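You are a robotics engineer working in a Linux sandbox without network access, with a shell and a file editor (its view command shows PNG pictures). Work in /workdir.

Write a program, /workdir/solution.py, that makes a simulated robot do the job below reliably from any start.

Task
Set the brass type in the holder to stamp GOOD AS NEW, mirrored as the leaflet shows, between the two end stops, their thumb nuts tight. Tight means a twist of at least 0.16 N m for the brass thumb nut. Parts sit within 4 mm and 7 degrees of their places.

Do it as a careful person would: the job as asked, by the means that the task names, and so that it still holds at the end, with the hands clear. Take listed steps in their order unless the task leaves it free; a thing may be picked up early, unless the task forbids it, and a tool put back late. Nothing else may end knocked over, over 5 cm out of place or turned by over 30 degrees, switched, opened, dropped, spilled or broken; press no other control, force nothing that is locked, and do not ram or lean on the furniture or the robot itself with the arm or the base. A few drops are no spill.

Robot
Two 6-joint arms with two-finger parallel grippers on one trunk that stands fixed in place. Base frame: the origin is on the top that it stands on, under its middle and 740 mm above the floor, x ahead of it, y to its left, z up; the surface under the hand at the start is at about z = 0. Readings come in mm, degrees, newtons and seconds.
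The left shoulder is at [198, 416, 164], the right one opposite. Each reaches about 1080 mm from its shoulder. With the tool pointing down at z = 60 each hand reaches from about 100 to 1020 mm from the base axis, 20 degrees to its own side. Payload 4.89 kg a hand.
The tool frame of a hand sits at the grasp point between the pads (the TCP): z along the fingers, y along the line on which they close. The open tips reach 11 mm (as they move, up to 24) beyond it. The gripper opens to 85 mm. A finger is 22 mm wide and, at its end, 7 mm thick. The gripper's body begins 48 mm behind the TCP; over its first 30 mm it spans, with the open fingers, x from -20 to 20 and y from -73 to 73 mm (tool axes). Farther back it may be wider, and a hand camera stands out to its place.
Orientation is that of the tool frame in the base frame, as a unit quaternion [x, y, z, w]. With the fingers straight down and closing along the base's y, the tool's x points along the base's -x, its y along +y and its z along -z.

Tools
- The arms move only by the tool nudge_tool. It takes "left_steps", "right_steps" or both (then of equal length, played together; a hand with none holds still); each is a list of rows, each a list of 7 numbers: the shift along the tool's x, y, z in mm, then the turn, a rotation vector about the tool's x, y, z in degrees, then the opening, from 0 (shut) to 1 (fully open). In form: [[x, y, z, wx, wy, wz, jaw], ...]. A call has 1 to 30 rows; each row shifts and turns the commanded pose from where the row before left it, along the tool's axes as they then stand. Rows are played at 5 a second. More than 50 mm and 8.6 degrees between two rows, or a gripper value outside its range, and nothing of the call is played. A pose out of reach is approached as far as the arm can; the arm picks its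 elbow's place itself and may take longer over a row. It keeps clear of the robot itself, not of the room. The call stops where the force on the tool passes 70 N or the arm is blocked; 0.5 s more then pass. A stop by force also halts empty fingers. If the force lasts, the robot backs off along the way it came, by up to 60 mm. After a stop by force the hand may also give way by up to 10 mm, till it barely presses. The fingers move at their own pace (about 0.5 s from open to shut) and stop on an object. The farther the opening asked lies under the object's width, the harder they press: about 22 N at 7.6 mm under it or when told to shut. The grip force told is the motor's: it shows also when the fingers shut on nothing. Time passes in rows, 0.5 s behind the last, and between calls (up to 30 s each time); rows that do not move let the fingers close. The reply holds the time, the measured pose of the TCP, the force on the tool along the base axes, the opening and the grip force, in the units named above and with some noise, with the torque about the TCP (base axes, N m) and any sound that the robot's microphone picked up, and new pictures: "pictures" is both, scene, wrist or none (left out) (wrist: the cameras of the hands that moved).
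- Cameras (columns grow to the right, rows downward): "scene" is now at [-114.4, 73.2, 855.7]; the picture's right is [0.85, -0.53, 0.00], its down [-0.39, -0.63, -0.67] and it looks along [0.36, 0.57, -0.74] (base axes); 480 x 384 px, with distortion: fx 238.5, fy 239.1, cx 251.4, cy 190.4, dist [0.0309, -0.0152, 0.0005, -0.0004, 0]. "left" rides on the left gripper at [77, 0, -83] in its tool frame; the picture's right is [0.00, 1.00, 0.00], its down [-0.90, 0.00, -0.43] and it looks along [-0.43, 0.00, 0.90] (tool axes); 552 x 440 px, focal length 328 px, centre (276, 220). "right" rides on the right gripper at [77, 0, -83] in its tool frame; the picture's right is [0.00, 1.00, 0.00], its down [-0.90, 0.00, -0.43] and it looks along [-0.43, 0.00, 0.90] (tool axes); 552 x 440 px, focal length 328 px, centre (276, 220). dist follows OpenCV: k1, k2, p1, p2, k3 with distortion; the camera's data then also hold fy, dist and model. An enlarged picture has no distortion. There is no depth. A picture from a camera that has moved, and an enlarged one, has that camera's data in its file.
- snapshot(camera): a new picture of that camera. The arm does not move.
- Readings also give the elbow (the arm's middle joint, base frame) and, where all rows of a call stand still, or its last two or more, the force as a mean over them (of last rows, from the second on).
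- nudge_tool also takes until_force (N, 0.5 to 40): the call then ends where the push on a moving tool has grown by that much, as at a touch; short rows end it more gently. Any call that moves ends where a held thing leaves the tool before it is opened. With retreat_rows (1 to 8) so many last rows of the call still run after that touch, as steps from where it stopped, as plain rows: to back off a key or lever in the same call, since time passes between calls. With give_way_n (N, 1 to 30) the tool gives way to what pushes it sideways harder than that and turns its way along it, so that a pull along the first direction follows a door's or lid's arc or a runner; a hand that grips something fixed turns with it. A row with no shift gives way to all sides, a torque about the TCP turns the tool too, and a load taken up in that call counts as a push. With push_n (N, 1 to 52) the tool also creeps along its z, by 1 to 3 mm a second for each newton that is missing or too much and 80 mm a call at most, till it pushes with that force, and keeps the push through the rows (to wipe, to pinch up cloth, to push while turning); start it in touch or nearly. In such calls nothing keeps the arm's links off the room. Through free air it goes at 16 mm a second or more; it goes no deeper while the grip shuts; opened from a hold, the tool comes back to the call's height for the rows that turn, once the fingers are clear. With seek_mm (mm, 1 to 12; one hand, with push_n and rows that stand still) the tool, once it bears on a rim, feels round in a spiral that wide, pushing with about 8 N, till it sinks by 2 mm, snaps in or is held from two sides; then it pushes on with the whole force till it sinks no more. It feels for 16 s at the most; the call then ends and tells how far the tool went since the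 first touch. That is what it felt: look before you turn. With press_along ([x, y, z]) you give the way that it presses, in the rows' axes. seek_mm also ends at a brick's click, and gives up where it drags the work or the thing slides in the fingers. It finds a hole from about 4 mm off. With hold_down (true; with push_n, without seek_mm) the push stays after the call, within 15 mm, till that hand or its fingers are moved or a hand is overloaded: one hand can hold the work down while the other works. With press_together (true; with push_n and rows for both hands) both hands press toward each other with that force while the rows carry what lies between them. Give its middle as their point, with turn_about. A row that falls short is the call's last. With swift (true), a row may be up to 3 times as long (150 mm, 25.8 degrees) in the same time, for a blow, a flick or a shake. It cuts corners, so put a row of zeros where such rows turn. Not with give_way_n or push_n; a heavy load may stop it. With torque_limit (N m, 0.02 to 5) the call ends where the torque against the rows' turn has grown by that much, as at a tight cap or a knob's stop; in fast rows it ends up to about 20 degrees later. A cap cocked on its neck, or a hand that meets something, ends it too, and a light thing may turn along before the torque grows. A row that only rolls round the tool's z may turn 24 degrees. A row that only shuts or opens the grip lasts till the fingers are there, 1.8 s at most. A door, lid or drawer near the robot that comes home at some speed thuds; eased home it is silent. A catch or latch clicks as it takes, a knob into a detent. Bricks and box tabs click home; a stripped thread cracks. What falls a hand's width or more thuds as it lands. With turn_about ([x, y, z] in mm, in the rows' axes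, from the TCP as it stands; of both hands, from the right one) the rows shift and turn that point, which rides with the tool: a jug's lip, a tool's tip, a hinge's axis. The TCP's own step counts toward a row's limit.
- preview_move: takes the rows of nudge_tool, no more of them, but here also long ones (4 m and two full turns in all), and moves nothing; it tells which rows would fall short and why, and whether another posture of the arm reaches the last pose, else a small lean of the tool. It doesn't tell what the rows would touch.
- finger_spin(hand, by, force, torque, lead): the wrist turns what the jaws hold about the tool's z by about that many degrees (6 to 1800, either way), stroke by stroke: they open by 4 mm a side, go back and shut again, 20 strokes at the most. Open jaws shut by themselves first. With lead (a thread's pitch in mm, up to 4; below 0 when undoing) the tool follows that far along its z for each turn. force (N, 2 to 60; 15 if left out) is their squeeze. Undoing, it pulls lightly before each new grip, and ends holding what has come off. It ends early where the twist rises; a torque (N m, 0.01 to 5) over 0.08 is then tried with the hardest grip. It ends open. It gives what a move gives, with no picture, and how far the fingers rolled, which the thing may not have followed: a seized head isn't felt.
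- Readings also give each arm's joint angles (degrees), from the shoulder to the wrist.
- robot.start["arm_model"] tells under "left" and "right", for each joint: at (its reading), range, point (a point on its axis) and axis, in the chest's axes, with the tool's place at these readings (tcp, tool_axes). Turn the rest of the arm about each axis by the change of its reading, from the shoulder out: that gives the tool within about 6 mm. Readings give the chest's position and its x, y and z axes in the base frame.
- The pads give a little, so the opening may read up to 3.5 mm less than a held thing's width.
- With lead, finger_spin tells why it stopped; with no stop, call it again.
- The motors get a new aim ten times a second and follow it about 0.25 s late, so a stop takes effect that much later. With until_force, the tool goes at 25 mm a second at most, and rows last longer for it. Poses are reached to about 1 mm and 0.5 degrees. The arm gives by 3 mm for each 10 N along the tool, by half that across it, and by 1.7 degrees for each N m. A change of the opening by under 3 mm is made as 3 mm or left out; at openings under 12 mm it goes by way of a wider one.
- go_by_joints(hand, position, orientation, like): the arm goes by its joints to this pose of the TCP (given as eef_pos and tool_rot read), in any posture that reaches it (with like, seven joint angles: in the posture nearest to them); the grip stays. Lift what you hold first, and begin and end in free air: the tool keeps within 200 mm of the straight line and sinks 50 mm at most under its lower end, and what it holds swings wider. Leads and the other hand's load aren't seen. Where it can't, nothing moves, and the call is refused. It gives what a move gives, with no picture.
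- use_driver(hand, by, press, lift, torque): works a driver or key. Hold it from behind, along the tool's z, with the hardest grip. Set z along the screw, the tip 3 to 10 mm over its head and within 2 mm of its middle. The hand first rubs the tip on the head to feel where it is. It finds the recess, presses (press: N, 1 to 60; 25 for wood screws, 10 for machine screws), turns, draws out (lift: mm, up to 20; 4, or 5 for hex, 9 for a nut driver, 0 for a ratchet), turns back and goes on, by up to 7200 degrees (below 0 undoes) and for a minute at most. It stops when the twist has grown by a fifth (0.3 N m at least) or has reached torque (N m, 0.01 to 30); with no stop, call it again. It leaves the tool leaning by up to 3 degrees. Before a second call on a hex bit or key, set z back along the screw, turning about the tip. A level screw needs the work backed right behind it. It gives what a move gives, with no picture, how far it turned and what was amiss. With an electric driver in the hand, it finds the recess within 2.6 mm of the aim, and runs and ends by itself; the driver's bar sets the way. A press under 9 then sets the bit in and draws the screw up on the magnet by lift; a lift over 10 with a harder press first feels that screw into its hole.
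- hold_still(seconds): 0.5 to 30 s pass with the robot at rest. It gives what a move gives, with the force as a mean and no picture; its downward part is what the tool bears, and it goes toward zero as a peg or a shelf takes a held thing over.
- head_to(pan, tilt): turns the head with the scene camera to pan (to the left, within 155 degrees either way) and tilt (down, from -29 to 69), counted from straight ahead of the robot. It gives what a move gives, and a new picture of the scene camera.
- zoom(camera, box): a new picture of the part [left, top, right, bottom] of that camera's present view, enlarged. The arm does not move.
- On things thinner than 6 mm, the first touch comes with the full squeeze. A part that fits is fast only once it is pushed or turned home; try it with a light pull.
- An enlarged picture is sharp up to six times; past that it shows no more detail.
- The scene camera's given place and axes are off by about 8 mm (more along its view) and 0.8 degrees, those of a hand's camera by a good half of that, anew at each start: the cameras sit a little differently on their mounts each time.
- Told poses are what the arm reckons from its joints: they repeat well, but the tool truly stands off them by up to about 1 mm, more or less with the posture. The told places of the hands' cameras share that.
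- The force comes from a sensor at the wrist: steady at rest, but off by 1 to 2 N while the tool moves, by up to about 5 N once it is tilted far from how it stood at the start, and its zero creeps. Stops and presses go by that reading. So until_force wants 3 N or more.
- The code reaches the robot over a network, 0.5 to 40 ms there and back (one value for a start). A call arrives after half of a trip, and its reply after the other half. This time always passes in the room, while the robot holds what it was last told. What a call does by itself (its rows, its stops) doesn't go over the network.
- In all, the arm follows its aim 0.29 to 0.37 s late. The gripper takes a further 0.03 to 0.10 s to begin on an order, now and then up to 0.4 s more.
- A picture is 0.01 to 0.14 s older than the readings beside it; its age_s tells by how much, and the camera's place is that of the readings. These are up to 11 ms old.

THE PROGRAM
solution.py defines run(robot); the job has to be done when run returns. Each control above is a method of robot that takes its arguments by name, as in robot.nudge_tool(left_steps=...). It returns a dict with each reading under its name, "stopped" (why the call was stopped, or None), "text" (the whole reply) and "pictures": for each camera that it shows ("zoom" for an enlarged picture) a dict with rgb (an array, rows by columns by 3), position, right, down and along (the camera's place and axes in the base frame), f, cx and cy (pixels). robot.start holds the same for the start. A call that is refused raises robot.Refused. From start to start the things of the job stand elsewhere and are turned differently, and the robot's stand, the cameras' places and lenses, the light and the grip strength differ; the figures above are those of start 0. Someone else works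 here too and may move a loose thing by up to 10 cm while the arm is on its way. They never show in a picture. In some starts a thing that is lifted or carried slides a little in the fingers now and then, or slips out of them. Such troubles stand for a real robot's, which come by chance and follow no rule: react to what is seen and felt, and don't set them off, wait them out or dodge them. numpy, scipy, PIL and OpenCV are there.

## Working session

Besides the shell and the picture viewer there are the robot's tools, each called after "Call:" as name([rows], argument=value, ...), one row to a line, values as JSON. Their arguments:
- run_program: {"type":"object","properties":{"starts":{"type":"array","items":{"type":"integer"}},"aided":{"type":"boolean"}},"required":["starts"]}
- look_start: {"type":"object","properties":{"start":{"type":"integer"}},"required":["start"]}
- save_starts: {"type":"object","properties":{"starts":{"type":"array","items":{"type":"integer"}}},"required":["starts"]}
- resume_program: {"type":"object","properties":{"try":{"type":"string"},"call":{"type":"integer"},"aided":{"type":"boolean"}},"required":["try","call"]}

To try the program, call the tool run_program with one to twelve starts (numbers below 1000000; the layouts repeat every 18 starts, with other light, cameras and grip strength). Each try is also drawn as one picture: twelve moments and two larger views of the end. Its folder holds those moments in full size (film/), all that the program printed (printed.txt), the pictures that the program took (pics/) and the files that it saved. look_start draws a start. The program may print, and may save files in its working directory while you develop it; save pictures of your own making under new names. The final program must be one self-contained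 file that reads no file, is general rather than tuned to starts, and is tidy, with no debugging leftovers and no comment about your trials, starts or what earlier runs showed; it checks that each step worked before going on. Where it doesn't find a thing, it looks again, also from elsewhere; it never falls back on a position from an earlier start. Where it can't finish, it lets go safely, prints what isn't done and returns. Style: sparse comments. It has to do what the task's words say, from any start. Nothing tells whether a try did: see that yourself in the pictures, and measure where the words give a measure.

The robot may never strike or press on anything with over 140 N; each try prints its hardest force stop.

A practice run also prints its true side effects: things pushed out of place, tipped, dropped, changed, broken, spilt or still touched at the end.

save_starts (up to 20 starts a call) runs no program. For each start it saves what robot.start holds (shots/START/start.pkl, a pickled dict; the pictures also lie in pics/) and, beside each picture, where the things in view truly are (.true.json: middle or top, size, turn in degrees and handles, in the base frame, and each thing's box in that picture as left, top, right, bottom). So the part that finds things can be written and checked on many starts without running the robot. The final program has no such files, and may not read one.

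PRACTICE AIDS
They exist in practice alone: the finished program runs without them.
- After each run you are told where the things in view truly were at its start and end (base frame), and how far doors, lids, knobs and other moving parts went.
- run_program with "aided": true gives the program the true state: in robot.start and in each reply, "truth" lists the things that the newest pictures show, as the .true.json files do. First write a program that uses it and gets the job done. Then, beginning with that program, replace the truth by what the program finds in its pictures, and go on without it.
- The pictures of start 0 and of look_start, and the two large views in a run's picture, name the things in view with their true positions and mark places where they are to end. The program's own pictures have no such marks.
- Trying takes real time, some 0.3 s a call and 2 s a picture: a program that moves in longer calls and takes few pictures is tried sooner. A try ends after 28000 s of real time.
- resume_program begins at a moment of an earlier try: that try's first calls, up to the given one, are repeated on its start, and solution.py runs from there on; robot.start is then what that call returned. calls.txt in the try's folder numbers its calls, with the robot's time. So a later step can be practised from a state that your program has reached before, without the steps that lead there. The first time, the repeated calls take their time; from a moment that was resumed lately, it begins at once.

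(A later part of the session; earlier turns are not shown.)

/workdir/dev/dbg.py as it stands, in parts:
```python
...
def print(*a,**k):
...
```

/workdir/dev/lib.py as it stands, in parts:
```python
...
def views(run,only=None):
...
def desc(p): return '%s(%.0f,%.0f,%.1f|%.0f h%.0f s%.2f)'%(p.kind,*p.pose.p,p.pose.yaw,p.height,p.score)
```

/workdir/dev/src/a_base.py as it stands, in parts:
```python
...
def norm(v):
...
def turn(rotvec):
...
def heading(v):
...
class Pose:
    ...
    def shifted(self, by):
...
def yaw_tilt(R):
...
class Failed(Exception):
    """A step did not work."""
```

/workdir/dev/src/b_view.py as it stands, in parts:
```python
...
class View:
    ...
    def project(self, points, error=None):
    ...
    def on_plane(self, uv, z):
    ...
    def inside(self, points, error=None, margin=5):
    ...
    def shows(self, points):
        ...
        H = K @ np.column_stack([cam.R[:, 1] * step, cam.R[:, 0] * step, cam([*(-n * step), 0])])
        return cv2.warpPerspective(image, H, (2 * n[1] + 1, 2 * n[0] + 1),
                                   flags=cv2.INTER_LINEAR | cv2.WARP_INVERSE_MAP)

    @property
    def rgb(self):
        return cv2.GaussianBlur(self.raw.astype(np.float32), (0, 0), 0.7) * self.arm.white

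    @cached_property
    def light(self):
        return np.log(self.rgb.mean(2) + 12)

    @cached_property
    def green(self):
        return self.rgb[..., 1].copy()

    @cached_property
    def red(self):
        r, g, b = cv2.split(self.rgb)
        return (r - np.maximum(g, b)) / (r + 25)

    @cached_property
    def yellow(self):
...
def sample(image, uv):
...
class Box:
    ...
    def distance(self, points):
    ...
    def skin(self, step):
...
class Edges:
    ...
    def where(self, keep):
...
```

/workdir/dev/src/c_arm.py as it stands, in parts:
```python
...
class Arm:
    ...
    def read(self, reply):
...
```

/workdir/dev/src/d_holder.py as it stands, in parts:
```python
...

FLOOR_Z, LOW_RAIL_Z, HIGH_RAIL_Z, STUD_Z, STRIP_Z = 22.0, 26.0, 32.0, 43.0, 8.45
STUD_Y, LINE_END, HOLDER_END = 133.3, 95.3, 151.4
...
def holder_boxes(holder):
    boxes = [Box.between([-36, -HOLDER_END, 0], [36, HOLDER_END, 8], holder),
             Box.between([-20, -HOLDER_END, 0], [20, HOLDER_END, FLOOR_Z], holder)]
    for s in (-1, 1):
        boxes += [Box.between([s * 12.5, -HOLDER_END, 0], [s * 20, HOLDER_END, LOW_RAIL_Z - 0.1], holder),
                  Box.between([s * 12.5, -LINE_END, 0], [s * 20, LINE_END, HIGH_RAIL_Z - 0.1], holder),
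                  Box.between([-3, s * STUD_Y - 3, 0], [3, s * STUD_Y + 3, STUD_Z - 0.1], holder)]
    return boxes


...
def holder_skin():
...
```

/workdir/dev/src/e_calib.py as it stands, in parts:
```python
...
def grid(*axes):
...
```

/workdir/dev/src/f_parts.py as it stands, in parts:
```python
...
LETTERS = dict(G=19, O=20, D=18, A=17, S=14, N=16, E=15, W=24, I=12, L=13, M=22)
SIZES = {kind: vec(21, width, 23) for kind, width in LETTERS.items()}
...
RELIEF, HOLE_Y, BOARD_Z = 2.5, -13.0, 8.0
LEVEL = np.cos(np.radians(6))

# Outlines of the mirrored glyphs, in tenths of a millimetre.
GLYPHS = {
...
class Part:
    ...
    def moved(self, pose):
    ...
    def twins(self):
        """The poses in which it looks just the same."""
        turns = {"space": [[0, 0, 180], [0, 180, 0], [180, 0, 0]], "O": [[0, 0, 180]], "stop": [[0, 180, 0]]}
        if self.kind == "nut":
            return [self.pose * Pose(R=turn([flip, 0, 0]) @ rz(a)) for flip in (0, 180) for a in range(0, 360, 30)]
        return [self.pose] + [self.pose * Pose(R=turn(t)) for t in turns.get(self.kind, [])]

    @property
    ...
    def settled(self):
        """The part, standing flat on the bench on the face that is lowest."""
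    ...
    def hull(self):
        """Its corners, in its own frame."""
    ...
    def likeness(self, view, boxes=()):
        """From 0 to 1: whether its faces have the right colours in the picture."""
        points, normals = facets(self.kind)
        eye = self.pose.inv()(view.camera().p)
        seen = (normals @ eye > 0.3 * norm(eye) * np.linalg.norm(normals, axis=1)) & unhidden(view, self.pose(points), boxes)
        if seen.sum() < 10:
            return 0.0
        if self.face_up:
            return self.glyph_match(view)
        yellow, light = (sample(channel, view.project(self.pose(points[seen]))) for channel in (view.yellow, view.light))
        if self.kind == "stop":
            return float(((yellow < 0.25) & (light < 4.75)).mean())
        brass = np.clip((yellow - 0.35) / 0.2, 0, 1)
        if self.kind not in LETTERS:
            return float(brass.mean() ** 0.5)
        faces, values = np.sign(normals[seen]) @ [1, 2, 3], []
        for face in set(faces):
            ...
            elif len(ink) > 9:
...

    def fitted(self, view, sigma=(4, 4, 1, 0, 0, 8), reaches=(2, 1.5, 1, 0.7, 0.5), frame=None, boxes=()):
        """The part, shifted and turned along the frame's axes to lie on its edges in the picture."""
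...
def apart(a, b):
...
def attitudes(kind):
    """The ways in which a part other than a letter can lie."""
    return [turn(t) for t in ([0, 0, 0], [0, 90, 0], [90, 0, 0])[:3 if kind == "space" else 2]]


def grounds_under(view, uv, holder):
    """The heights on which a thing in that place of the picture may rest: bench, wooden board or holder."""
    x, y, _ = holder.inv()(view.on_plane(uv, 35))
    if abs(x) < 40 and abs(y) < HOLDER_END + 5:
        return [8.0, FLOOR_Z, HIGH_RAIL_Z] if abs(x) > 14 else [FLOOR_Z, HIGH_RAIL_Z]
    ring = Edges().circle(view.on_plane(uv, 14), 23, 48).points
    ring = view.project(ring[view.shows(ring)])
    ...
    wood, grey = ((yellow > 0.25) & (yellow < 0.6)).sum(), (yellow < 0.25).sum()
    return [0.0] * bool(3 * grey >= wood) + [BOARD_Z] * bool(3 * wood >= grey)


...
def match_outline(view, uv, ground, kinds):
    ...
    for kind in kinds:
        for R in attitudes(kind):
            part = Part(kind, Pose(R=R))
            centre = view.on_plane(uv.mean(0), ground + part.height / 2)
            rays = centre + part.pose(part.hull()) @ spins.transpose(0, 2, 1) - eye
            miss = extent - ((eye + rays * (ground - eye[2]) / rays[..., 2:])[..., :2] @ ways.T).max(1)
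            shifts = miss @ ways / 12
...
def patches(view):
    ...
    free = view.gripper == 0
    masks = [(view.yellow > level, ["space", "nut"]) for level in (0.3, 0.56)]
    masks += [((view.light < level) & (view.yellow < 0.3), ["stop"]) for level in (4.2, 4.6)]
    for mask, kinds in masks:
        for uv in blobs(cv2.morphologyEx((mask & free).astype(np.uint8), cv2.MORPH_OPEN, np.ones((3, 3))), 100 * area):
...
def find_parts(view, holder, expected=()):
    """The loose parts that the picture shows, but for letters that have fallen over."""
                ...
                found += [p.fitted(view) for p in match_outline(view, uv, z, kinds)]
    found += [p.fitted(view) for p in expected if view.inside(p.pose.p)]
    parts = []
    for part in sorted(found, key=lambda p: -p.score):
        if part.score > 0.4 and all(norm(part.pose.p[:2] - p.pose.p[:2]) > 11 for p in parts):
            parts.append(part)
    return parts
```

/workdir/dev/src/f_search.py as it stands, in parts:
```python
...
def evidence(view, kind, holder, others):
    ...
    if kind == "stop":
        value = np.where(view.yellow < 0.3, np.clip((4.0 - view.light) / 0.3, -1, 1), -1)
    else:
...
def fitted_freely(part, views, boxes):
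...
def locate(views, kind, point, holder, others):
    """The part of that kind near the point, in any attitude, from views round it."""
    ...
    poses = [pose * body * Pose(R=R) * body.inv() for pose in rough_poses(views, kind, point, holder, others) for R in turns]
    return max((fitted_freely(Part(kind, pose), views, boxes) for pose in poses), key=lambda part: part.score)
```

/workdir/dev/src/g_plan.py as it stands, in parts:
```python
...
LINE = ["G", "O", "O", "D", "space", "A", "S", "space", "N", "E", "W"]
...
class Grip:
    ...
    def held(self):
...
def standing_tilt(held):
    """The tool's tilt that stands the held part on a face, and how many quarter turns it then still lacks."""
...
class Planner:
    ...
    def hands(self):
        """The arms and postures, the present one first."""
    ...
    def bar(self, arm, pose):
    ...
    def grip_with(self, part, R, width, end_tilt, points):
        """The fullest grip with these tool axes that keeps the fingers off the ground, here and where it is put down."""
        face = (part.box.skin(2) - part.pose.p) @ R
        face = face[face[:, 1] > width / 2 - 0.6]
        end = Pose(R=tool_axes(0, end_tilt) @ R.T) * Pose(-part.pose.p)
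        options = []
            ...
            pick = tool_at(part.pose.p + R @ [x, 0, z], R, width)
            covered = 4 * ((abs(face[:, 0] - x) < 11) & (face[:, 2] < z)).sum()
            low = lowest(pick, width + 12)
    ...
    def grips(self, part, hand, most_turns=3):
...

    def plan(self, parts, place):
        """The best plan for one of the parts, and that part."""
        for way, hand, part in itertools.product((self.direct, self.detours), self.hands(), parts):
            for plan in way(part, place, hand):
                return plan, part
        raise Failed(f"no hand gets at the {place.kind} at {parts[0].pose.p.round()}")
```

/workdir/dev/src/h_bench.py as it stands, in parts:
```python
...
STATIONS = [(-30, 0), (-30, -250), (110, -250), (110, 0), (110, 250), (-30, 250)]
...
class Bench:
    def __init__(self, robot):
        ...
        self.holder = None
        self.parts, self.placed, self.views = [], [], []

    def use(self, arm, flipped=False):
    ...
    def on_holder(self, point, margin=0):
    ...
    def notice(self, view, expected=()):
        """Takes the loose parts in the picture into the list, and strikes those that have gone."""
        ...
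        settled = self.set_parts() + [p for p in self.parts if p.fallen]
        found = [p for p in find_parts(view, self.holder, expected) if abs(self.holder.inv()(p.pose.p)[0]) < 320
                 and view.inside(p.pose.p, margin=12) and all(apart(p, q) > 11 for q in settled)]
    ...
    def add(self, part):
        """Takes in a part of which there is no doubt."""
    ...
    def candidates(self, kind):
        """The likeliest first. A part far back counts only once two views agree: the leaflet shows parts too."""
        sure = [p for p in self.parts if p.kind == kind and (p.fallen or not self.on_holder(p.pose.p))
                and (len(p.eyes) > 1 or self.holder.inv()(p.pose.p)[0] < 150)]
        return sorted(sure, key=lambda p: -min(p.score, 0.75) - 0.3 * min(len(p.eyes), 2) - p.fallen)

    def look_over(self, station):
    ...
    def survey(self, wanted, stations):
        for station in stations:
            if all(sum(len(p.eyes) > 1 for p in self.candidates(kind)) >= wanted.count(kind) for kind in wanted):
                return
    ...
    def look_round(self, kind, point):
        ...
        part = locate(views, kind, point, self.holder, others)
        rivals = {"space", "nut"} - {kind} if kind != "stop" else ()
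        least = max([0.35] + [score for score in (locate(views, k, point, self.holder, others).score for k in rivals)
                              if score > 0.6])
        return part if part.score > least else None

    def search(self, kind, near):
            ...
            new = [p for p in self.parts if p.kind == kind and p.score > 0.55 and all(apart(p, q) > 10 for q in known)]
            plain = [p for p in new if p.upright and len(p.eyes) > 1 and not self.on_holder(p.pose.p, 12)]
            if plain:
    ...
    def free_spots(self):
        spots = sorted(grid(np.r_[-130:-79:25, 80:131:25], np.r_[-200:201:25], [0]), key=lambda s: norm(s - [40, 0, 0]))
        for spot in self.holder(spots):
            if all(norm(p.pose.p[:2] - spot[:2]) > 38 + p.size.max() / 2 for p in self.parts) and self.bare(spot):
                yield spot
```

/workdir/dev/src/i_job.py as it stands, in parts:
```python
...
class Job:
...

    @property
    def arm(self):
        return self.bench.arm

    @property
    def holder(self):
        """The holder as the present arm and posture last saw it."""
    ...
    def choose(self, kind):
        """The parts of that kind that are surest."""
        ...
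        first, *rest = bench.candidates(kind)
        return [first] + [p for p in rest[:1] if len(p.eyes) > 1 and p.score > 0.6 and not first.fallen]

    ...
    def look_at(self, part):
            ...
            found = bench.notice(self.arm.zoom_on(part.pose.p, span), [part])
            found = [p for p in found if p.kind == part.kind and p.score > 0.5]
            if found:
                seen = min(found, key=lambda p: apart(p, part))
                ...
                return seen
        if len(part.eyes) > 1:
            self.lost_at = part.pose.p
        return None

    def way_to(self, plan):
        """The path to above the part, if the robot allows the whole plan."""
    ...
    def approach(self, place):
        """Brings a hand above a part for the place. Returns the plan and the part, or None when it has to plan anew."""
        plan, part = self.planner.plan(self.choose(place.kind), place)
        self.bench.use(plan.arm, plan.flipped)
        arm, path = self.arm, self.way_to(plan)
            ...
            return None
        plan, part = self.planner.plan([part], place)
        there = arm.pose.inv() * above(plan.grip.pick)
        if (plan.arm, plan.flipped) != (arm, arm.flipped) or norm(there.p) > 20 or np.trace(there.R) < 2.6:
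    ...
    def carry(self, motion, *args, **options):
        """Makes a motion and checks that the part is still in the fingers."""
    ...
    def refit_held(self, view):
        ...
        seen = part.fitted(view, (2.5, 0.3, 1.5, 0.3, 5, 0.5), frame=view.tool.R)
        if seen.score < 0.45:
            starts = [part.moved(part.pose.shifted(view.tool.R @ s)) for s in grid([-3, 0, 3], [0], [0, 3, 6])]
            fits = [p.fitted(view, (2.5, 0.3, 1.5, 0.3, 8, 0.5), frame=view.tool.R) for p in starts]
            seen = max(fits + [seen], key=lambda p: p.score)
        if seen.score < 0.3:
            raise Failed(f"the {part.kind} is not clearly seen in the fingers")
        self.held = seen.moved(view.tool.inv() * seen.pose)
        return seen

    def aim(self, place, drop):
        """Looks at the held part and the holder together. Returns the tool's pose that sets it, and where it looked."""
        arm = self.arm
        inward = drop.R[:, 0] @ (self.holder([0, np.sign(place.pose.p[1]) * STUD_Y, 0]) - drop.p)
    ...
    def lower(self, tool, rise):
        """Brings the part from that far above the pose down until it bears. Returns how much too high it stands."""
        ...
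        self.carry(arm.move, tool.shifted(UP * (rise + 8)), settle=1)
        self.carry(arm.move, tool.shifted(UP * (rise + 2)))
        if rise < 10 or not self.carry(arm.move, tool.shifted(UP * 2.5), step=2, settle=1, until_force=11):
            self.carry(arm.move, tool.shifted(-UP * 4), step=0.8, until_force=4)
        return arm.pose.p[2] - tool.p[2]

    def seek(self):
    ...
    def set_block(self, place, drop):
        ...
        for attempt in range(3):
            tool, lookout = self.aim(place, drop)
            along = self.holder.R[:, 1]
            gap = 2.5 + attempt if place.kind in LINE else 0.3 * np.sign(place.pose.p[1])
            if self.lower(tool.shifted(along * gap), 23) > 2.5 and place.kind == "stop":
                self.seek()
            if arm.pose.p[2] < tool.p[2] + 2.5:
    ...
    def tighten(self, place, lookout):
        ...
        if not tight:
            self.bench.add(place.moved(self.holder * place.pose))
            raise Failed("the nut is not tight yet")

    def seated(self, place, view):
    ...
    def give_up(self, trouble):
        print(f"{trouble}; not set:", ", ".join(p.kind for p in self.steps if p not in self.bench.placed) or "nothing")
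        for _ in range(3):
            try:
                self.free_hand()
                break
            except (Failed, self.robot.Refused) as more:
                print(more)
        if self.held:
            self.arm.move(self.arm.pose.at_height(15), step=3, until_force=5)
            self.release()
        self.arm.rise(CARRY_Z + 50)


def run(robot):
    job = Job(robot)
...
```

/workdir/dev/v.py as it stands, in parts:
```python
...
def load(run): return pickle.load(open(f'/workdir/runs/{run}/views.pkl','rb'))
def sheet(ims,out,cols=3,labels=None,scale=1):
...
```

View /workdir/dev/m1.png

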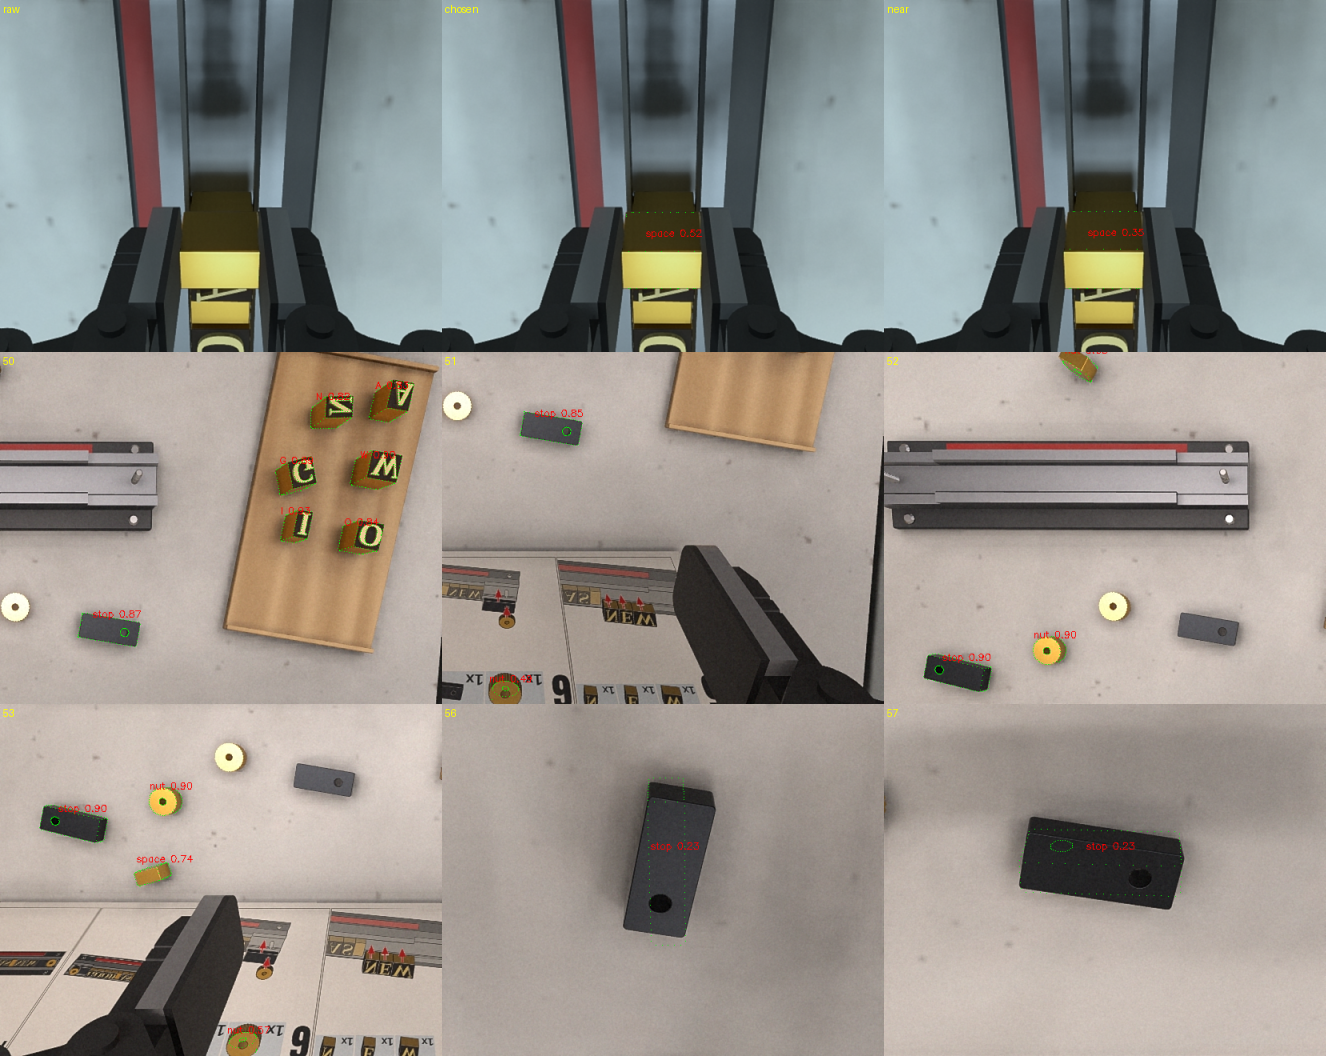

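```bash
cd /workdir/dev; cat > ed.py <<'E'
def sub(f,a,b):
    f='/workdir/dev/src/'+f if '/' not in f else f
    s=open(f).read(); assert s.count(a)==1,(f,a,s.count(a)); open(f,'w').write(s.replace(a,b))
E
python3 - <<'E'
from ed import sub
P='f_parts.py'
sub(P,'''        """The poses in which it looks just the same."""
        turns = {"space": [[0, 0, 180], [0, 180, 0], [180, 0, 0]], "O": [[0, 0, 180]], "stop": [[0, 180, 0]]}
        if self.kind == "nut":
            return [self.pose * Pose(R=turn([flip, 0, 0]) @ rz(a)) for flip in (0, 180) for a in range(0, 360, 30)]
        return [self.pose] + [self.pose * Pose(R=turn(t)) for t in turns.get(self.kind, [])]
''','''        """The poses that serve just as well. A nut takes the thread only one way up."""
        turns = {"space": [[0, 0, 180], [0, 180, 0], [180, 0, 0]], "O": [[0, 0, 180]], "stop": [[0, 180, 0]]}
        if self.kind == "nut":
            first = heading(self.pose.R[2]) if abs(self.pose.R[2, 2]) < LEVEL else 0
            return [self.pose * Pose(R=rz(first + a)) for a in range(0, 360, 30)]
        return [self.pose] + [self.pose * Pose(R=turn(t)) for t in turns.get(self.kind, [])]

    def reversed(self):
        """The part with its ends changed round, or the nut with its faces."""
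        return self.moved(self.pose * Pose(R=turn([180, 0, 0]) if self.kind == "nut" else rz(180)))
''')
sub(P,'''            return float(((yellow < 0.25) & (light < 4.75)).mean())
        brass = np.clip((yellow - 0.35) / 0.2, 0, 1)
''','''            return float(((yellow < 0.25) & (light < 4.9)).mean())
        brass = np.clip((yellow - np.where(light > GLARE, -0.05, 0.35)) / 0.2, 0, 1)
''')
sub(P,'''LEVEL = np.cos(np.radians(6))
''','''LEVEL = np.cos(np.radians(6))
GLARE = 5.42
''')
sub(P,'''        for R in attitudes(kind):
            part = Part(kind, Pose(R=R))
            centre = view.on_plane(uv.mean(0), ground + part.height / 2)
            rays = centre + part.pose(part.hull()) @ spins.transpose(0, 2, 1) - eye
''','''        for R, top_only in itertools.product(attitudes(kind), (False, True) if kind == "space" else (False,)):
            part = Part(kind, Pose(R=R))
            centre = view.on_plane(uv.mean(0), ground + part.height / 2)
            corners = part.pose(part.hull())
            rays = centre + corners[(corners[:, 2] > 0) | (not top_only)] @ spins.transpose(0, 2, 1) - eye
''')
sub(P,'''    masks = [(view.yellow > level, ["space", "nut"]) for level in (0.3, 0.56)]
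    masks += [((view.light < level) & (view.yellow < 0.3), ["stop"]) for level in (4.2, 4.6)]
''','''    glare = (view.light > GLARE) & (view.yellow > 0.08)
    masks = [((view.yellow > level) | glare, ["space", "nut"]) for level in (0.3, 0.56)]
    masks += [((view.light < level) & (view.yellow < 0.3), ["stop"]) for level in (4.2, 4.55, 4.85)]
''')
sub(P,'''    found += [p.fitted(view) for p in expected if view.inside(p.pose.p)]
''','''    found += [p.fitted(view) for p in expected if view.inside(p.pose.p)]
    found += [p.reversed().fitted(view) for p in found if p.kind == "stop" and p.score > 0.3]
''')
S='f_search.py'
sub(S,'''np.clip((4.0 - view.light) / 0.3, -1, 1), -1)''','''np.clip((4.3 - view.light) / 0.3, -1, 1), -1)''')
sub(S,'''    return max((fitted_freely(Part(kind, pose), views, boxes) for pose in poses), key=lambda part: part.score)
''','''    poses += [p.pose for view in views[:2] for p in find_parts(view, holder) if p.kind == kind and norm(p.pose.p - point) < 35]
    part = max((fitted_freely(Part(kind, pose), views, boxes) for pose in poses), key=lambda part: part.score)
    return part.reversed() if kind == "nut" and part.pose.R[2, 2] < 0 else part
''')
G='g_plan.py'
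sub(G,'''        face = (part.box.skin(2) - part.pose.p) @ R
        face = face[face[:, 1] > width / 2 - 0.6]
''','''        points_on = part.box.skin(2)
        if part.kind == "nut":
            points_on = points_on[np.linalg.norm(part.pose.inv()(points_on)[:, :2], axis=1) < part.size[0] / 2 + 0.4]
        face = (points_on - part.pose.p) @ R
        face = face[face[:, 1] > width / 2 - 0.6]
        cell = max(4, 150 / len(face))
''')
sub(G,'''covered = 4 * ((abs''','''covered = cell * ((abs''')
B='h_bench.py'
sub(B,'''        self.parts, self.placed, self.views = [], [], []
''','''        self.parts, self.placed, self.views, self.rejected = [], [], [], []
''')
sub(B,'''        found = [p for p in find_parts(view, self.holder, expected) if abs''','''        expected = [*expected, *(p for p in self.parts if not p.fallen and p.score > 0.6)]
        found = [p for p in find_parts(view, self.holder, expected) if abs''')
sub(B,'''        """The likeliest first. A part far back counts only once two views agree: the leaflet shows parts too."""
        sure = [p for p in self.parts if p.kind == kind and (p.fallen or not self.on_holder(p.pose.p))
                and (len(p.eyes) > 1 or self.holder.inv()(p.pose.p)[0] < 150)]
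        return sorted(sure, key=lambda p: -min(p.score, 0.75) - 0.3 * min(len(p.eyes), 2) - p.fallen)
''','''        """The parts of that kind, the likeliest first."""
        sure = [p for p in self.parts if p.kind == kind and (p.fallen or self.plausible(p))]
        return sorted(sure, key=lambda p: -min(p.score, 0.75) - 0.3 * min(len(p.eyes), 2) - p.fallen)

    def plausible(self, part):
        """The leaflet, the holder and other work on the bench have shapes that can pass for parts in one view."""
        x, y, z = self.holder.inv()(part.pose.p)
        if part.score < 0.7 and any(p.kind == part.kind and apart(p, part) < 15 for p in self.rejected):
            return False
        if self.on_holder(part.pose.p):
            return part.sure and part.kind != "stop" and abs(x) > 22 and z < FLOOR_Z
        return part.sure or (x < 150 and abs(y) < 400)
''')
sub(B,'''sum(len(p.eyes) > 1 for p in self.candidates(kind))''','''sum(p.sure for p in self.candidates(kind))''')
sub(P,'''    @property
    def box(self):''','''    @property
    def sure(self):
        return len(self.eyes) > 1 and self.score > 0.6

    @property
    def box(self):''')
sub(B,'''        rivals = {"space", "nut"} - {kind} if kind != "stop" else ()
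        least = max([0.35] + [score for score in (locate(views, k, point, self.holder, others).score for k in rivals)
                              if score > 0.6])
        return part if part.score > least else None
''','''        if part.score < dict(space=0.55, nut=0.55, stop=0.3).get(kind, 0.38):
            return None
        rivals = (locate(views, other, point, self.holder, others) for other in {"space", "nut"} - {kind} if kind != "stop")
        return None if any(rival.score > max(0.6, part.score) for rival in rivals) else part
''')
sub(B,'''            plain = [p for p in new if p.upright and len(p.eyes) > 1 and''','''            plain = [p for p in new if p.upright and p.sure and''')
sub(B,'''        spots = sorted(grid(np.r_[-130:-79:25, 80:131:25], np.r_[-200:201:25], [0]), key=lambda s: norm(s - [40, 0, 0]))
        for spot in self.holder(spots):
            if all(''','''        spots = sorted(grid(np.r_[-130:-79:25, -60:61:30, 80:156:25], np.r_[-400:401:25], [0]), key=lambda s: norm(s - [40, 0, 0]))
        for spot in self.holder(spots):
            if not self.on_holder(spot, 42) and all(''')
J='i_job.py'
sub(J,'''if len(p.eyes) > 1 and p.score > 0.6 and not first.fallen]''','''if p.sure and not first.fallen]''')
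sub(J,'''            found = [p for p in found if p.kind == part.kind and p.score > 0.5]
''','''            found = [p for p in found if p.kind == part.kind and p.score > 0.6 and bench.plausible(p, near=True)]
''' if 0 else '''            found = [p for p in found if p.kind == part.kind and p.score > 0.6]
''')
sub(J,'''        if len(part.eyes) > 1:
            self.lost_at = part.pose.p
        return None
''','''        if part.sure:
            self.lost_at = part.pose.p
        bench.rejected.append(part)
        return None
''')
sub(J,'''        plan, part = self.planner.plan(self.choose(place.kind), place)
''','''        plan, part = self.plan(self.choose(place.kind), place)
''')
sub(J,'''        plan, part = self.planner.plan([part], place)
''','''        plan, part = self.plan([part], place)
''')
sub(J,'''    def way_to(self, plan):''','''    def plan(self, parts, place):
        try:
            return self.planner.plan(parts, place)
        except Failed:
            for station in STATIONS:
                self.bench.look_over(station)
            raise

    def way_to(self, plan):''')
sub(J,'''        if seen.score < 0.45:
            starts = [part.moved(part.pose.shifted(view.tool.R @ s)) for s in grid([-3, 0, 3], [0], [0, 3, 6])]
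            fits = [p.fitted(view, (2.5, 0.3, 1.5, 0.3, 8, 0.5), frame=view.tool.R) for p in starts]
            seen = max(fits + [seen], key=lambda p: p.score)
        if seen.score < 0.3:
            raise Failed(f"the {part.kind} is not clearly seen in the fingers")
        self.held = seen.moved(view.tool.inv() * seen.pose)
        return seen
''','''        if seen.score < 0.45:
            starts = [part.moved(part.pose.shifted(view.tool.R @ s)) for s in grid([0, 3], [0], [-3, 0, 3, 6, 9])]
            fits = [p.fitted(view, (2.5, 0.3, 1.5, 0.3, 8, 0.5), frame=view.tool.R) for p in starts]
            seen = max(fits + [seen], key=lambda p: p.score - 0.06 * apart(p, part))
        if seen.score < 0.25:
            raise Failed(f"the {part.kind} is not clearly seen in the fingers")
        self.held = seen.moved(view.tool.inv() * seen.pose)
        if part.kind == "stop" and seen.reversed().fitted(view, frame=view.tool.R).score > seen.score + 0.1:
            self.held = self.held.reversed()
            raise Failed("the stop has its hole at the other end")
        return seen
''')
sub(J,'''        self.carry(arm.move, tool.shifted(UP * (rise + 2)))
''','''        self.carry(arm.move, tool.shifted(UP * (rise + 2)))
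        if norm((arm.pose.p - tool.p)[:2]) > 2:
            self.planner.bar(arm, tool)
            raise Failed(f"the {arm.side} arm does not reach the place of the {held.kind}")
''')
sub(J,'''        tool, lookout = self.aim(place, drop)
        if self.lower(tool.shifted(UP * 6), 6) > 3:
            self.seek()
        self.tighten(place, lookout)
''','''        for _ in range(3):
            tool, lookout = self.aim(place, drop)
            on_thread = tool.shifted(UP * 6)
            if self.lower(on_thread, 6) > 3:
                self.seek()
            high = self.arm.pose.p[2] - on_thread.p[2]
            if high < -2.5:
                self.held = self.held.reversed()
                raise Failed("the nut does not take the thread this way up")
            if high < 3:
                return self.tighten(place, lookout)
        raise Failed("the nut does not go on its stud")
''')
sub(J,'''            self.bench.add(place.moved(self.holder * place.pose))
            raise Failed("the nut is not tight yet")
''','''            nut = place.moved(self.holder * place.pose)
            self.bench.add(nut if stopped else nut.reversed())
            raise Failed("the nut does not get tight")
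''')
E
grep -n "len(p.eyes)\|len(part.eyes)" src/*.py | cut -c1-170
cat > t16.py <<'E'
# replay of surveys offline
from lib import *
import sys,time
for run in sys.argv[1:]:
    V=views(run,['look_over']); V=[v for v in V if v.d['step']=='']
    b=Bench.__new__(Bench); b.parts,b.placed,b.views,b.rejected=[],[],[],[]; b.holder=V[0].holder
    t=time.time()
    for v in V: b.notice(v)
    c=[p for k in SIZES for p in b.candidates(k)]
    miss=[k for k in set(LINE)|{'stop','nut'} if sum(p.sure for p in b.candidates(k))!=(2 if k in('O','space','stop','nut') else 1)]
    print(run,len(V),'%.1fs'%(time.time()-t),'MISCOUNT',miss,'weak',[desc(p)+str(len(p.eyes)) for p in c if not p.sure or p.kind in miss or p.score<0.7],'noncand',[desc(p)+str(len(p.eyes)) for p in b.parts if p not in c])
E
python3 t16.py 016_start17 016_start3 016_start10 016_start15 016_start14 015_start4 015_start6
```

```text
src/h_bench.py:119:        return sorted(sure, key=lambda p: -min(p.score, 0.75) - 0.3 * min(len(p.eyes), 2) - p.fallen)
src/h_bench.py:153:        others = [p for p in self.parts if 18 < norm(p.pose.p - point) < 90 and len(p.eyes) > 1] + self.set_parts()
src/h_bench.py:162:        known, tried = [p for p in self.parts if len(p.eyes) > 1] + self.set_parts(), []
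016_start17 24 20.0s MISCOUNT ['space', 'S'] weak ['O(246,-193,19.9|7 h23 s0.70)4', 'S(353,-180,19.5|7 h23 s0.57)4', 'E(300,-187,19.7|7 h23 s0.63)4', 'L(400,-120,19.9|6 h23 s0.66)3', 'space(187,151,9.0|-49 h19 s0.84)5', 'nut(297,-16,43.6|-155 h23 s0.93)1'] noncand []
016_start3 24 14.9s MISCOUNT [] weak [] noncand []
016_start10 24 15.5s MISCOUNT ['space'] weak ['N(196,345,19.5|12 h23 s0.68)4', 'space(316,181,6.0|25 h12 s0.88)4'] noncand ['space(433,-232,9.7|-39 h19 s0.94)1']
016_start15 24 16.0s MISCOUNT ['W', 'A'] weak ['A(155,647,19.4|-162 h23 s0.87)1', 'W(214,655,19.4|-31 h23 s0.97)1'] noncand []
016_start14 24 15.7s MISCOUNT [] weak [] noncand []
015_start4 24 11.0s MISCOUNT ['O'] weak ['O(306,427,20.3|-178 h23 s0.92)4', 'O(210,-160,19.6|-140 h23 s0.88)1'] noncand ['stop(341,-427,5.4|-90 h11 s0.57)2', 'space(550,274,10.5|-161 h21 s0.51)1']
015_start6 24 16.4s MISCOUNT ['space', 'E'] weak ['E(371,-127,19.7|-3 h23 s0.55)4', 'space(254,177,9.8|-188 h21 s0.85)6'] noncand ['stop(340,-423,5.6|-90 h11 s0.49)1', 'space(495,297,9.4|-218 h19 s0.73)1']
```

```bash
cd /workdir/dev; python3 - <<'E'
from ed import sub
P='f_parts.py'
sub(P,'''    @property
    def sure(self):
        return len(self.eyes) > 1 and self.score > 0.6
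''','''    @property
    def clear(self):
        return self.score > (0.5 if self.kind in LETTERS else 0.6)

    @property
    def sure(self):
        return self.clear and len(self.eyes) > 1
''')
sub(P,'''[:3 if kind == "space" else 2]]''','''[:dict(space=3, stop=2, nut=1)[kind]]]''')
sub(P,'''    x, y, _ = holder.inv()(view.on_plane(uv, 35))
    if abs(x) < 40 and abs(y) < HOLDER_END + 5:
        return [8.0, FLOOR_Z, HIGH_RAIL_Z] if abs(x) > 14 else [FLOOR_Z, HIGH_RAIL_Z]
''','''    grounds = []
    for z, inner, outer in ((PLATE_Z, 22, 40), (FLOOR_Z, 0, 14), (HIGH_RAIL_Z, 0, 22)):
        x, y, _ = abs(holder.inv()(view.on_plane(uv, z + 15)))
        grounds += [z] * bool(inner <= x < outer and y < HOLDER_END + 5)
    if grounds and grounds != [PLATE_Z]:
        return grounds
''')
sub(P,'''    return [0.0] * bool(3 * grey >= wood) + [BOARD_Z] * bool(3 * wood >= grey)''','''    return [0.0] * bool(3 * grey >= wood) + (grounds or [BOARD_Z] * bool(3 * wood >= grey))''')
sub('d_holder.py','FLOOR_Z, LOW_RAIL_Z, HIGH_RAIL_Z, STUD_Z, STRIP_Z = 22.0,','PLATE_Z, FLOOR_Z, LOW_RAIL_Z, HIGH_RAIL_Z, STUD_Z, STRIP_Z = 8.0, 22.0,')
sub('d_holder.py','[36, HOLDER_END, 8]','[36, HOLDER_END, PLATE_Z]')
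sub('i_job.py','p.kind == part.kind and p.score > 0.6]','p.kind == part.kind and p.clear]')
sub('h_bench.py','if not p.fallen and p.score > 0.6)]','if not p.fallen and p.clear)]')
E
python3 t16.py 016_start17 016_start10 016_start8 015_start0 015_start11 016_start16; cat t11.py | head -60
```

```text
016_start17 24 19.4s MISCOUNT ['space'] weak ['O(246,-193,19.9|7 h23 s0.70)4', 'S(353,-180,19.5|7 h23 s0.57)4', 'E(300,-187,19.7|7 h23 s0.63)4', 'L(400,-120,19.9|6 h23 s0.66)3', 'space(187,151,9.0|-49 h19 s0.84)5'] noncand ['space(292,-10,9.6|-63 h19 s0.75)1']
016_start10 24 15.0s MISCOUNT [] weak ['N(196,345,19.5|12 h23 s0.68)4'] noncand []
016_start8 24 15.5s MISCOUNT ['nut'] weak ['S(342,-189,20.4|-10 h23 s0.66)4', 'nut(406,120,6.1|78 h11 s0.95)5'] noncand ['stop(543,-1,10.5|-183 h21 s0.49)1']
015_start0 24 12.6s MISCOUNT [] weak [] noncand []
015_start11 24 11.1s MISCOUNT [] weak ['O(254,-189,19.9|-4 h23 s0.69)4', 'O(297,407,19.7|-179 h23 s0.69)2', 'A(202,421,19.9|-28 h23 s0.70)2', 'N(190,352,19.4|-1 h23 s0.56)4', 'space(431,24,9.1|-160 h19 s0.67)4'] noncand ['stop(290,-473,5.5|-91 h11 s0.57)1']
016_start16 24 17.2s MISCOUNT [] weak ['I(214,794,19.5|-154 h23 s0.70)4'] noncand []
from lib import *
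import time
class R: pass
r=R(); r.start=pickle.load(open('/workdir/shots/11/start.pkl','rb'))
job=Job(r); b=job.bench; b.holder=Pose([259,100,0]); b.bare=lambda s:True
for kind,Rm,z in (('A',turn([0,90,0]),10.5),('S',turn([90,0,0]),7),('W',turn([180,0,0]),11.5),('stop',turn([0,90,0]),10.5),('nut',turn([90,0,0]),11.65),('space',turn([90,0,0]),6),('G',turn([30,20,0]),16),('E',np.eye(3),11.5)):
    p=Part(kind,Pose([350,50,z],rz(20)@Rm)); b.parts=[p]; t=time.time()
    place=next(s for s in job.steps if s.kind==kind)
    try:
        pl=next(job.planner.detours(p,place,job.planner.hands()[0])); g=pl.grip
        print(kind,g.pick.p.round(1),np.round(yaw_tilt(g.pick.R)),g.width,'held',g.held.pose.p.round(1),'->',pl.drop.p.round(1),np.round(yaw_tilt(pl.drop.R)),p.turns_to_go,p.moved(pl.drop*g.held.pose).turns_to_go,round(time.time()-t,1))
    except StopIteration: print(kind,'none',time.time()-t)
```

```bash
cd /workdir/dev; cat > t17.py <<'E'
from lib import *
import sys
run=sys.argv[1]; P=vec(*map(float,sys.argv[2:5])); kind=sys.argv[5]; yaw=float(sys.argv[6])
V=[v for v in views(run,['look_over']) if v.d['step']=='' and v.inside(P,margin=12)]
ims=[];names=[]
for v in V:
    f=[p for p in find_parts(v,v.holder) if norm(p.pose.p[:2]-P[:2])<25]
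    t=Part(kind,Pose(P,rz(yaw))).fitted(v,boxes=holder_boxes(v.holder))
    u=v.project(P)
    print(v.n,[desc(p) for p in f],'true',desc(t),'like %.2f'%t.likeness(v),grounds_under(v,u,v.holder),'y %.2f l %.2f'%(sample(v.yellow,v.project(P+[4,4,5])),sample(v.light,v.project(P+[4,4,5]))),bool(v.shows(P[None])[0]))
    ims.append(cv2.resize(cv2.getRectSubPix(v.raw,(100,100),tuple(map(float,u))),(200,200),interpolation=cv2.INTER_CUBIC)); names.append(str(v.n))
sheet(ims,'m1.png',7,names,1)
E
python3 t17.py 016_start17 293 -8 17.5 space 116; python3 t17.py 016_start8 356 180 5.5 nut 0
```

```text
9 ['space(293,-7,17.5|-64 h19 s0.81)'] true space(293,-7,17.5|-244 h19 s0.81) like 0.83 [0.0, 8.0] y 0.53 l 5.00 True
14 ['space(294,-4,9.6|-243 h19 s0.84)'] true space(292,-7,17.4|-244 h19 s0.82) like 1.00 [0.0, 8.0] y 0.59 l 5.13 True
15 ['space(292,-7,17.4|-64 h19 s0.84)'] true space(292,-7,17.4|-244 h19 s0.84) like 1.00 [0.0, 8.0] y 0.59 l 5.13 True
18 ['space(291,-5,9.6|-244 h19 s0.88)'] true space(292,-8,17.5|-244 h19 s0.88) like 0.90 [0.0, 8.0] y 0.53 l 4.96 True
20 ['space(292,-10,9.6|-63 h19 s0.75)'] true space(293,-8,17.4|-244 h19 s0.71) like 1.00 [0.0, 8.0] y 0.55 l 4.82 True
11 ['nut(356,181,5.6|-12 h11 s0.89)'] true nut(356,181,5.7|-0 h11 s0.85) like 0.97 [0.0] y 0.59 l 4.79 True
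15 ['nut(356,183,5.6|-12 h11 s0.94)'] true nut(356,182,5.8|-0 h11 s0.86) like 0.99 [0.0] y 0.57 l 4.82 True
22 [] true nut(356,181,5.7|-0 h11 s0.27) like 0.27 [0.0] y 0.34 l 5.38 True
23 [] true nut(356,181,5.7|-0 h11 s0.11) like 0.11 [0.0] y 0.34 l 5.36 True
28 [] true nut(356,181,6.0|-0 h11 s0.30) like 0.33 [0.0] y 0.15 l 5.33 True
29 [] true nut(356,181,5.7|-0 h11 s0.21) like 0.30 [0.0] y 0.06 l 5.36 True
33 [] true nut(356,180,5.5|0 h11 s0.00) like 0.00 [0.0] y 0.00 l 3.96 False
```

View /workdir/dev/m1.png

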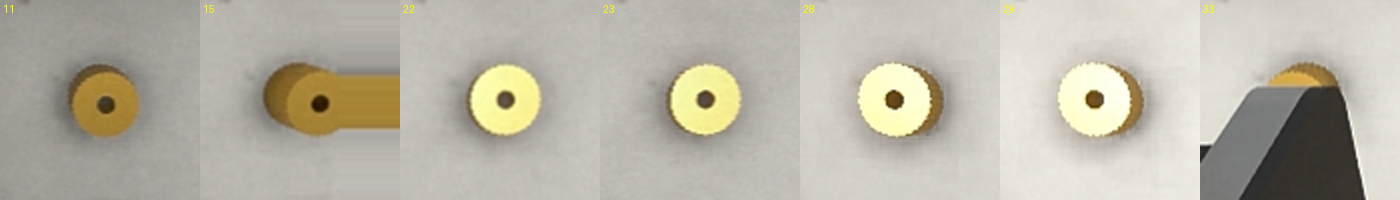

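```bash
cd /workdir/dev; python3 - <<'E'
from ed import sub
P='f_parts.py'
sub(P,'GLARE = 5.42\n','')
sub(P,'''        brass = np.clip((yellow - np.where(light > GLARE, -0.05, 0.35)) / 0.2, 0, 1)
''','''        brass = np.clip((yellow - 0.35) / 0.2 + 3 * sample(view.glare, uv), 0, 1)
''')
sub(P,'''        yellow, light = (sample(channel, view.project(self.pose(points[seen]))) for channel in (view.yellow, view.light))
''','''        uv = view.project(self.pose(points[seen]))
        yellow, light = sample(view.yellow, uv), sample(view.light, uv)
''')
sub(P,'''    glare = (view.light > GLARE) & (view.yellow > 0.08)
    masks = [((view.yellow > level) | glare, ["space", "nut"]) for level in (0.3, 0.56)]
''','''    masks = [(view.yellow + view.glare > level, ["space", "nut"]) for level in (0.3, 0.56)]
''')
sub('b_view.py','''    @cached_property
    def gripper(self):''','''    @cached_property
    def glare(self):
        """1 where brass mirrors a lamp and so loses its colour."""
        return ((cv2.blur(self.raw, (3, 3))[..., 0] > 240) & (self.yellow > 0.03)).astype(np.float32)

    @cached_property
    def gripper(self):''')
sub(P,'''    parts = []
    for part in sorted(found, key=lambda p: -p.score):
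        if part.score > 0.4 and all(norm(part.pose.p[:2] - p.pose.p[:2]) > 11 for p in parts):
            parts.append(part)
''','''    parts, skin = [], holder(holder_skin())
    for part in sorted(found, key=lambda p: -p.score):
        if part.score > 0.4 and all(apart(part, p) > 11 for p in parts) and part.box.distance(skin).min() > -2.5:
            parts.append(part)
''')
E
python3 t17.py 016_start8 356 180 5.5 nut 0 | cut -c1-100;  python3 t16.py 016_start17 016_start8 016_start3 015_start4 015_start6
cat > t18.py <<'E'
from lib import *
import time
class R: pass
r=R(); r.start=pickle.load(open('/workdir/shots/17/start.pkl','rb'))
job=Job(r); b=job.bench; b.holder=Pose([259,100,0]); b.bare=lambda s:True
def go(p,place):
    for i in range(4):
        b.parts=[p]; t=time.time()
        try: pl,_=job.planner.plan([p],place)
        except Failed as e: print(e); return
        g=pl.grip; print(p.kind,pl.arm.side,g.pick.p.round(1),np.round(yaw_tilt(g.pick.R)),g.width,g.opening,'held',g.held.pose.p.round(1),'->',pl.drop.p.round(1),np.round(yaw_tilt(pl.drop.R)),pl.final,round(time.time()-t,1))
        if pl.final: return
        p=p.moved(pl.drop*g.held.pose).settled(); print('   now',desc(p),p.turns_to_go)
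b.placed=job.steps[:9]; go(Part('space',Pose([292.5,-7.5,17.5],rz(116))),job.steps[9])
b.placed=job.steps[:6]; go(Part('space',Pose([292.5,-7.5,17.5],rz(116))),job.steps[6])
b.placed=job.steps[:14]; go(Part('nut',Pose([350,50,5.5],rz(10))).reversed(),job.steps[14])
go(job.steps[14].moved(b.holder*job.steps[14].pose).reversed(),job.steps[14])
go(Part('nut',Pose([350,50,11.65],rz(50)@turn([90,0,0])@rz(13))),job.steps[14])
E
python3 t18.py
```

```text
11 ['nut(356,181,5.6|-12 h11 s0.89)'] true nut(356,181,5.7|-0 h11 s0.85) like 0.97 [0.0] y 0.59 l 4.
15 ['nut(356,183,5.6|-12 h11 s0.94)'] true nut(356,182,5.8|-0 h11 s0.86) like 0.99 [0.0] y 0.57 l 4.
22 ['nut(356,181,5.7|-168 h11 s0.99)'] true nut(356,181,5.7|-0 h11 s1.00) like 1.00 [0.0] y 0.34 l 5
23 ['nut(356,181,5.7|-168 h11 s1.00)'] true nut(356,181,5.7|-0 h11 s1.00) like 1.00 [0.0] y 0.34 l 5
28 ['nut(356,181,6.0|78 h11 s0.87)'] true nut(356,181,6.0|-0 h11 s0.87) like 0.95 [0.0] y 0.15 l 5.3
29 ['nut(356,181,5.6|-48 h11 s0.62)'] true nut(356,181,5.7|-0 h11 s0.62) like 0.88 [0.0] y 0.06 l 5.
33 [] true nut(356,180,5.5|0 h11 s0.00) like 0.00 [0.0] y 0.00 l 3.96 False
016_start17 24 16.3s MISCOUNT [] weak ['O(246,-193,19.9|7 h23 s0.70)4', 'S(353,-180,19.5|7 h23 s0.57)4', 'E(300,-187,19.7|7 h23 s0.63)4', 'L(400,-120,19.9|6 h23 s0.66)3'] noncand []
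016_start8 24 12.9s MISCOUNT [] weak ['S(342,-189,20.4|-10 h23 s0.66)4'] noncand ['stop(543,-1,10.5|-183 h21 s0.49)1']
016_start3 24 14.7s MISCOUNT [] weak [] noncand []
015_start4 24 15.2s MISCOUNT ['O'] weak ['O(306,427,20.3|-178 h23 s0.92)4', 'O(210,-160,19.6|-140 h23 s0.88)1'] noncand ['stop(341,-427,5.4|-90 h11 s0.57)2', 'space(550,274,10.5|19 h21 s0.51)1']
015_start6 24 16.2s MISCOUNT [] weak ['E(371,-127,20.2|-3 h23 s0.56)4'] noncand ['stop(340,-423,5.6|-90 h11 s0.49)1']
Still running in the background as job /tmp/bash_jobs.1000/116ac7640fc5 (pid 4377).
```

```bash
kill -- -$(cat /tmp/bash_jobs.1000/116ac7640fc5/pid); cd /workdir/dev; cat > t19.py <<'E'
exec(open('t18.py').read().split('b.placed=')[0])
import itertools
b.placed=job.steps[:9]
for p in (Part('space',Pose([292.5,-7.5,17.5],rz(116))),Part('nut',Pose([350,50,5.5],rz(10))).reversed(),Part('nut',Pose([350,50,11.65],rz(50)@turn([90,0,0])@rz(13)))):
    b.parts=[p]; t=time.time()
    for g in itertools.islice(job.planner.grips(p,job.planner.hands()[0]),4):
        print(p.kind,g.pick.p.round(1),np.round(yaw_tilt(g.pick.R)),g.width,g.opening,'held',g.held.pose.p.round(1),standing_tilt(g.held),round(time.time()-t,1),flush=True)
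    print('done',time.time()-t,flush=True)
E
timeout 200 python3 t19.py
```

```text
space [299.7  -4.   37.3] [206.   0.] 21.0 27.0 held [ 8.   0.  19.8] (0.0, 0) 0.4
space [299.7  -4.   37.3] [26.  0.] 21.0 27.0 held [-8.   0.  19.8] (0.0, 0) 0.8
space [ 3.078e+02 -1.000e-01  3.970e+01] [ 26. -25.] 21.0 27.0 held [-6.   0.  27.3] (-25.0, 0) 4.9
done 6.011399507522583
nut [350.   50.   26.7] [100.   0.] 23.3 35.3 held [ 0.   0.  21.2] (7.016709298534875e-15, 2) 1.1
nut [350.   50.   26.7] [-80.   0.] 23.3 35.3 held [ 0.   0.  21.2] (-7.016709298534875e-15, 2) 1.1
nut [350.   50.   26.7] [10.  0.] 23.3 35.3 held [ 0.   0.  21.2] (-6.341186120404185e-32, 2) 1.2
nut [350.   50.   26.7] [190.   0.] 23.3 35.3 held [ 0.   0.  21.2] (-8.955585027235713e-31, 2) 1.3
done 1.267920970916748
nut [350.   50.   32.8] [-40.   0.] 23.3 35.3 held [ 0.   0.  21.2] (-3.4708064323706713e-15, 1) 0.4
nut [350.   50.   32.8] [140.   0.] 23.3 35.3 held [ 0.   0.  21.2] (3.470806432370671e-15, 1) 0.4
nut [350.   50.   37.7] [230.   0.] 11.0 23.0 held [ 0.  0. 26.] (2.9032997378806957e-15, 1) 0.5
nut [350.   50.   37.7] [230.   0.] 11.0 23.0 held [ 0.  0. 26.] (29.999999999999996, 1) 0.6
done 0.6109368801116943
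```

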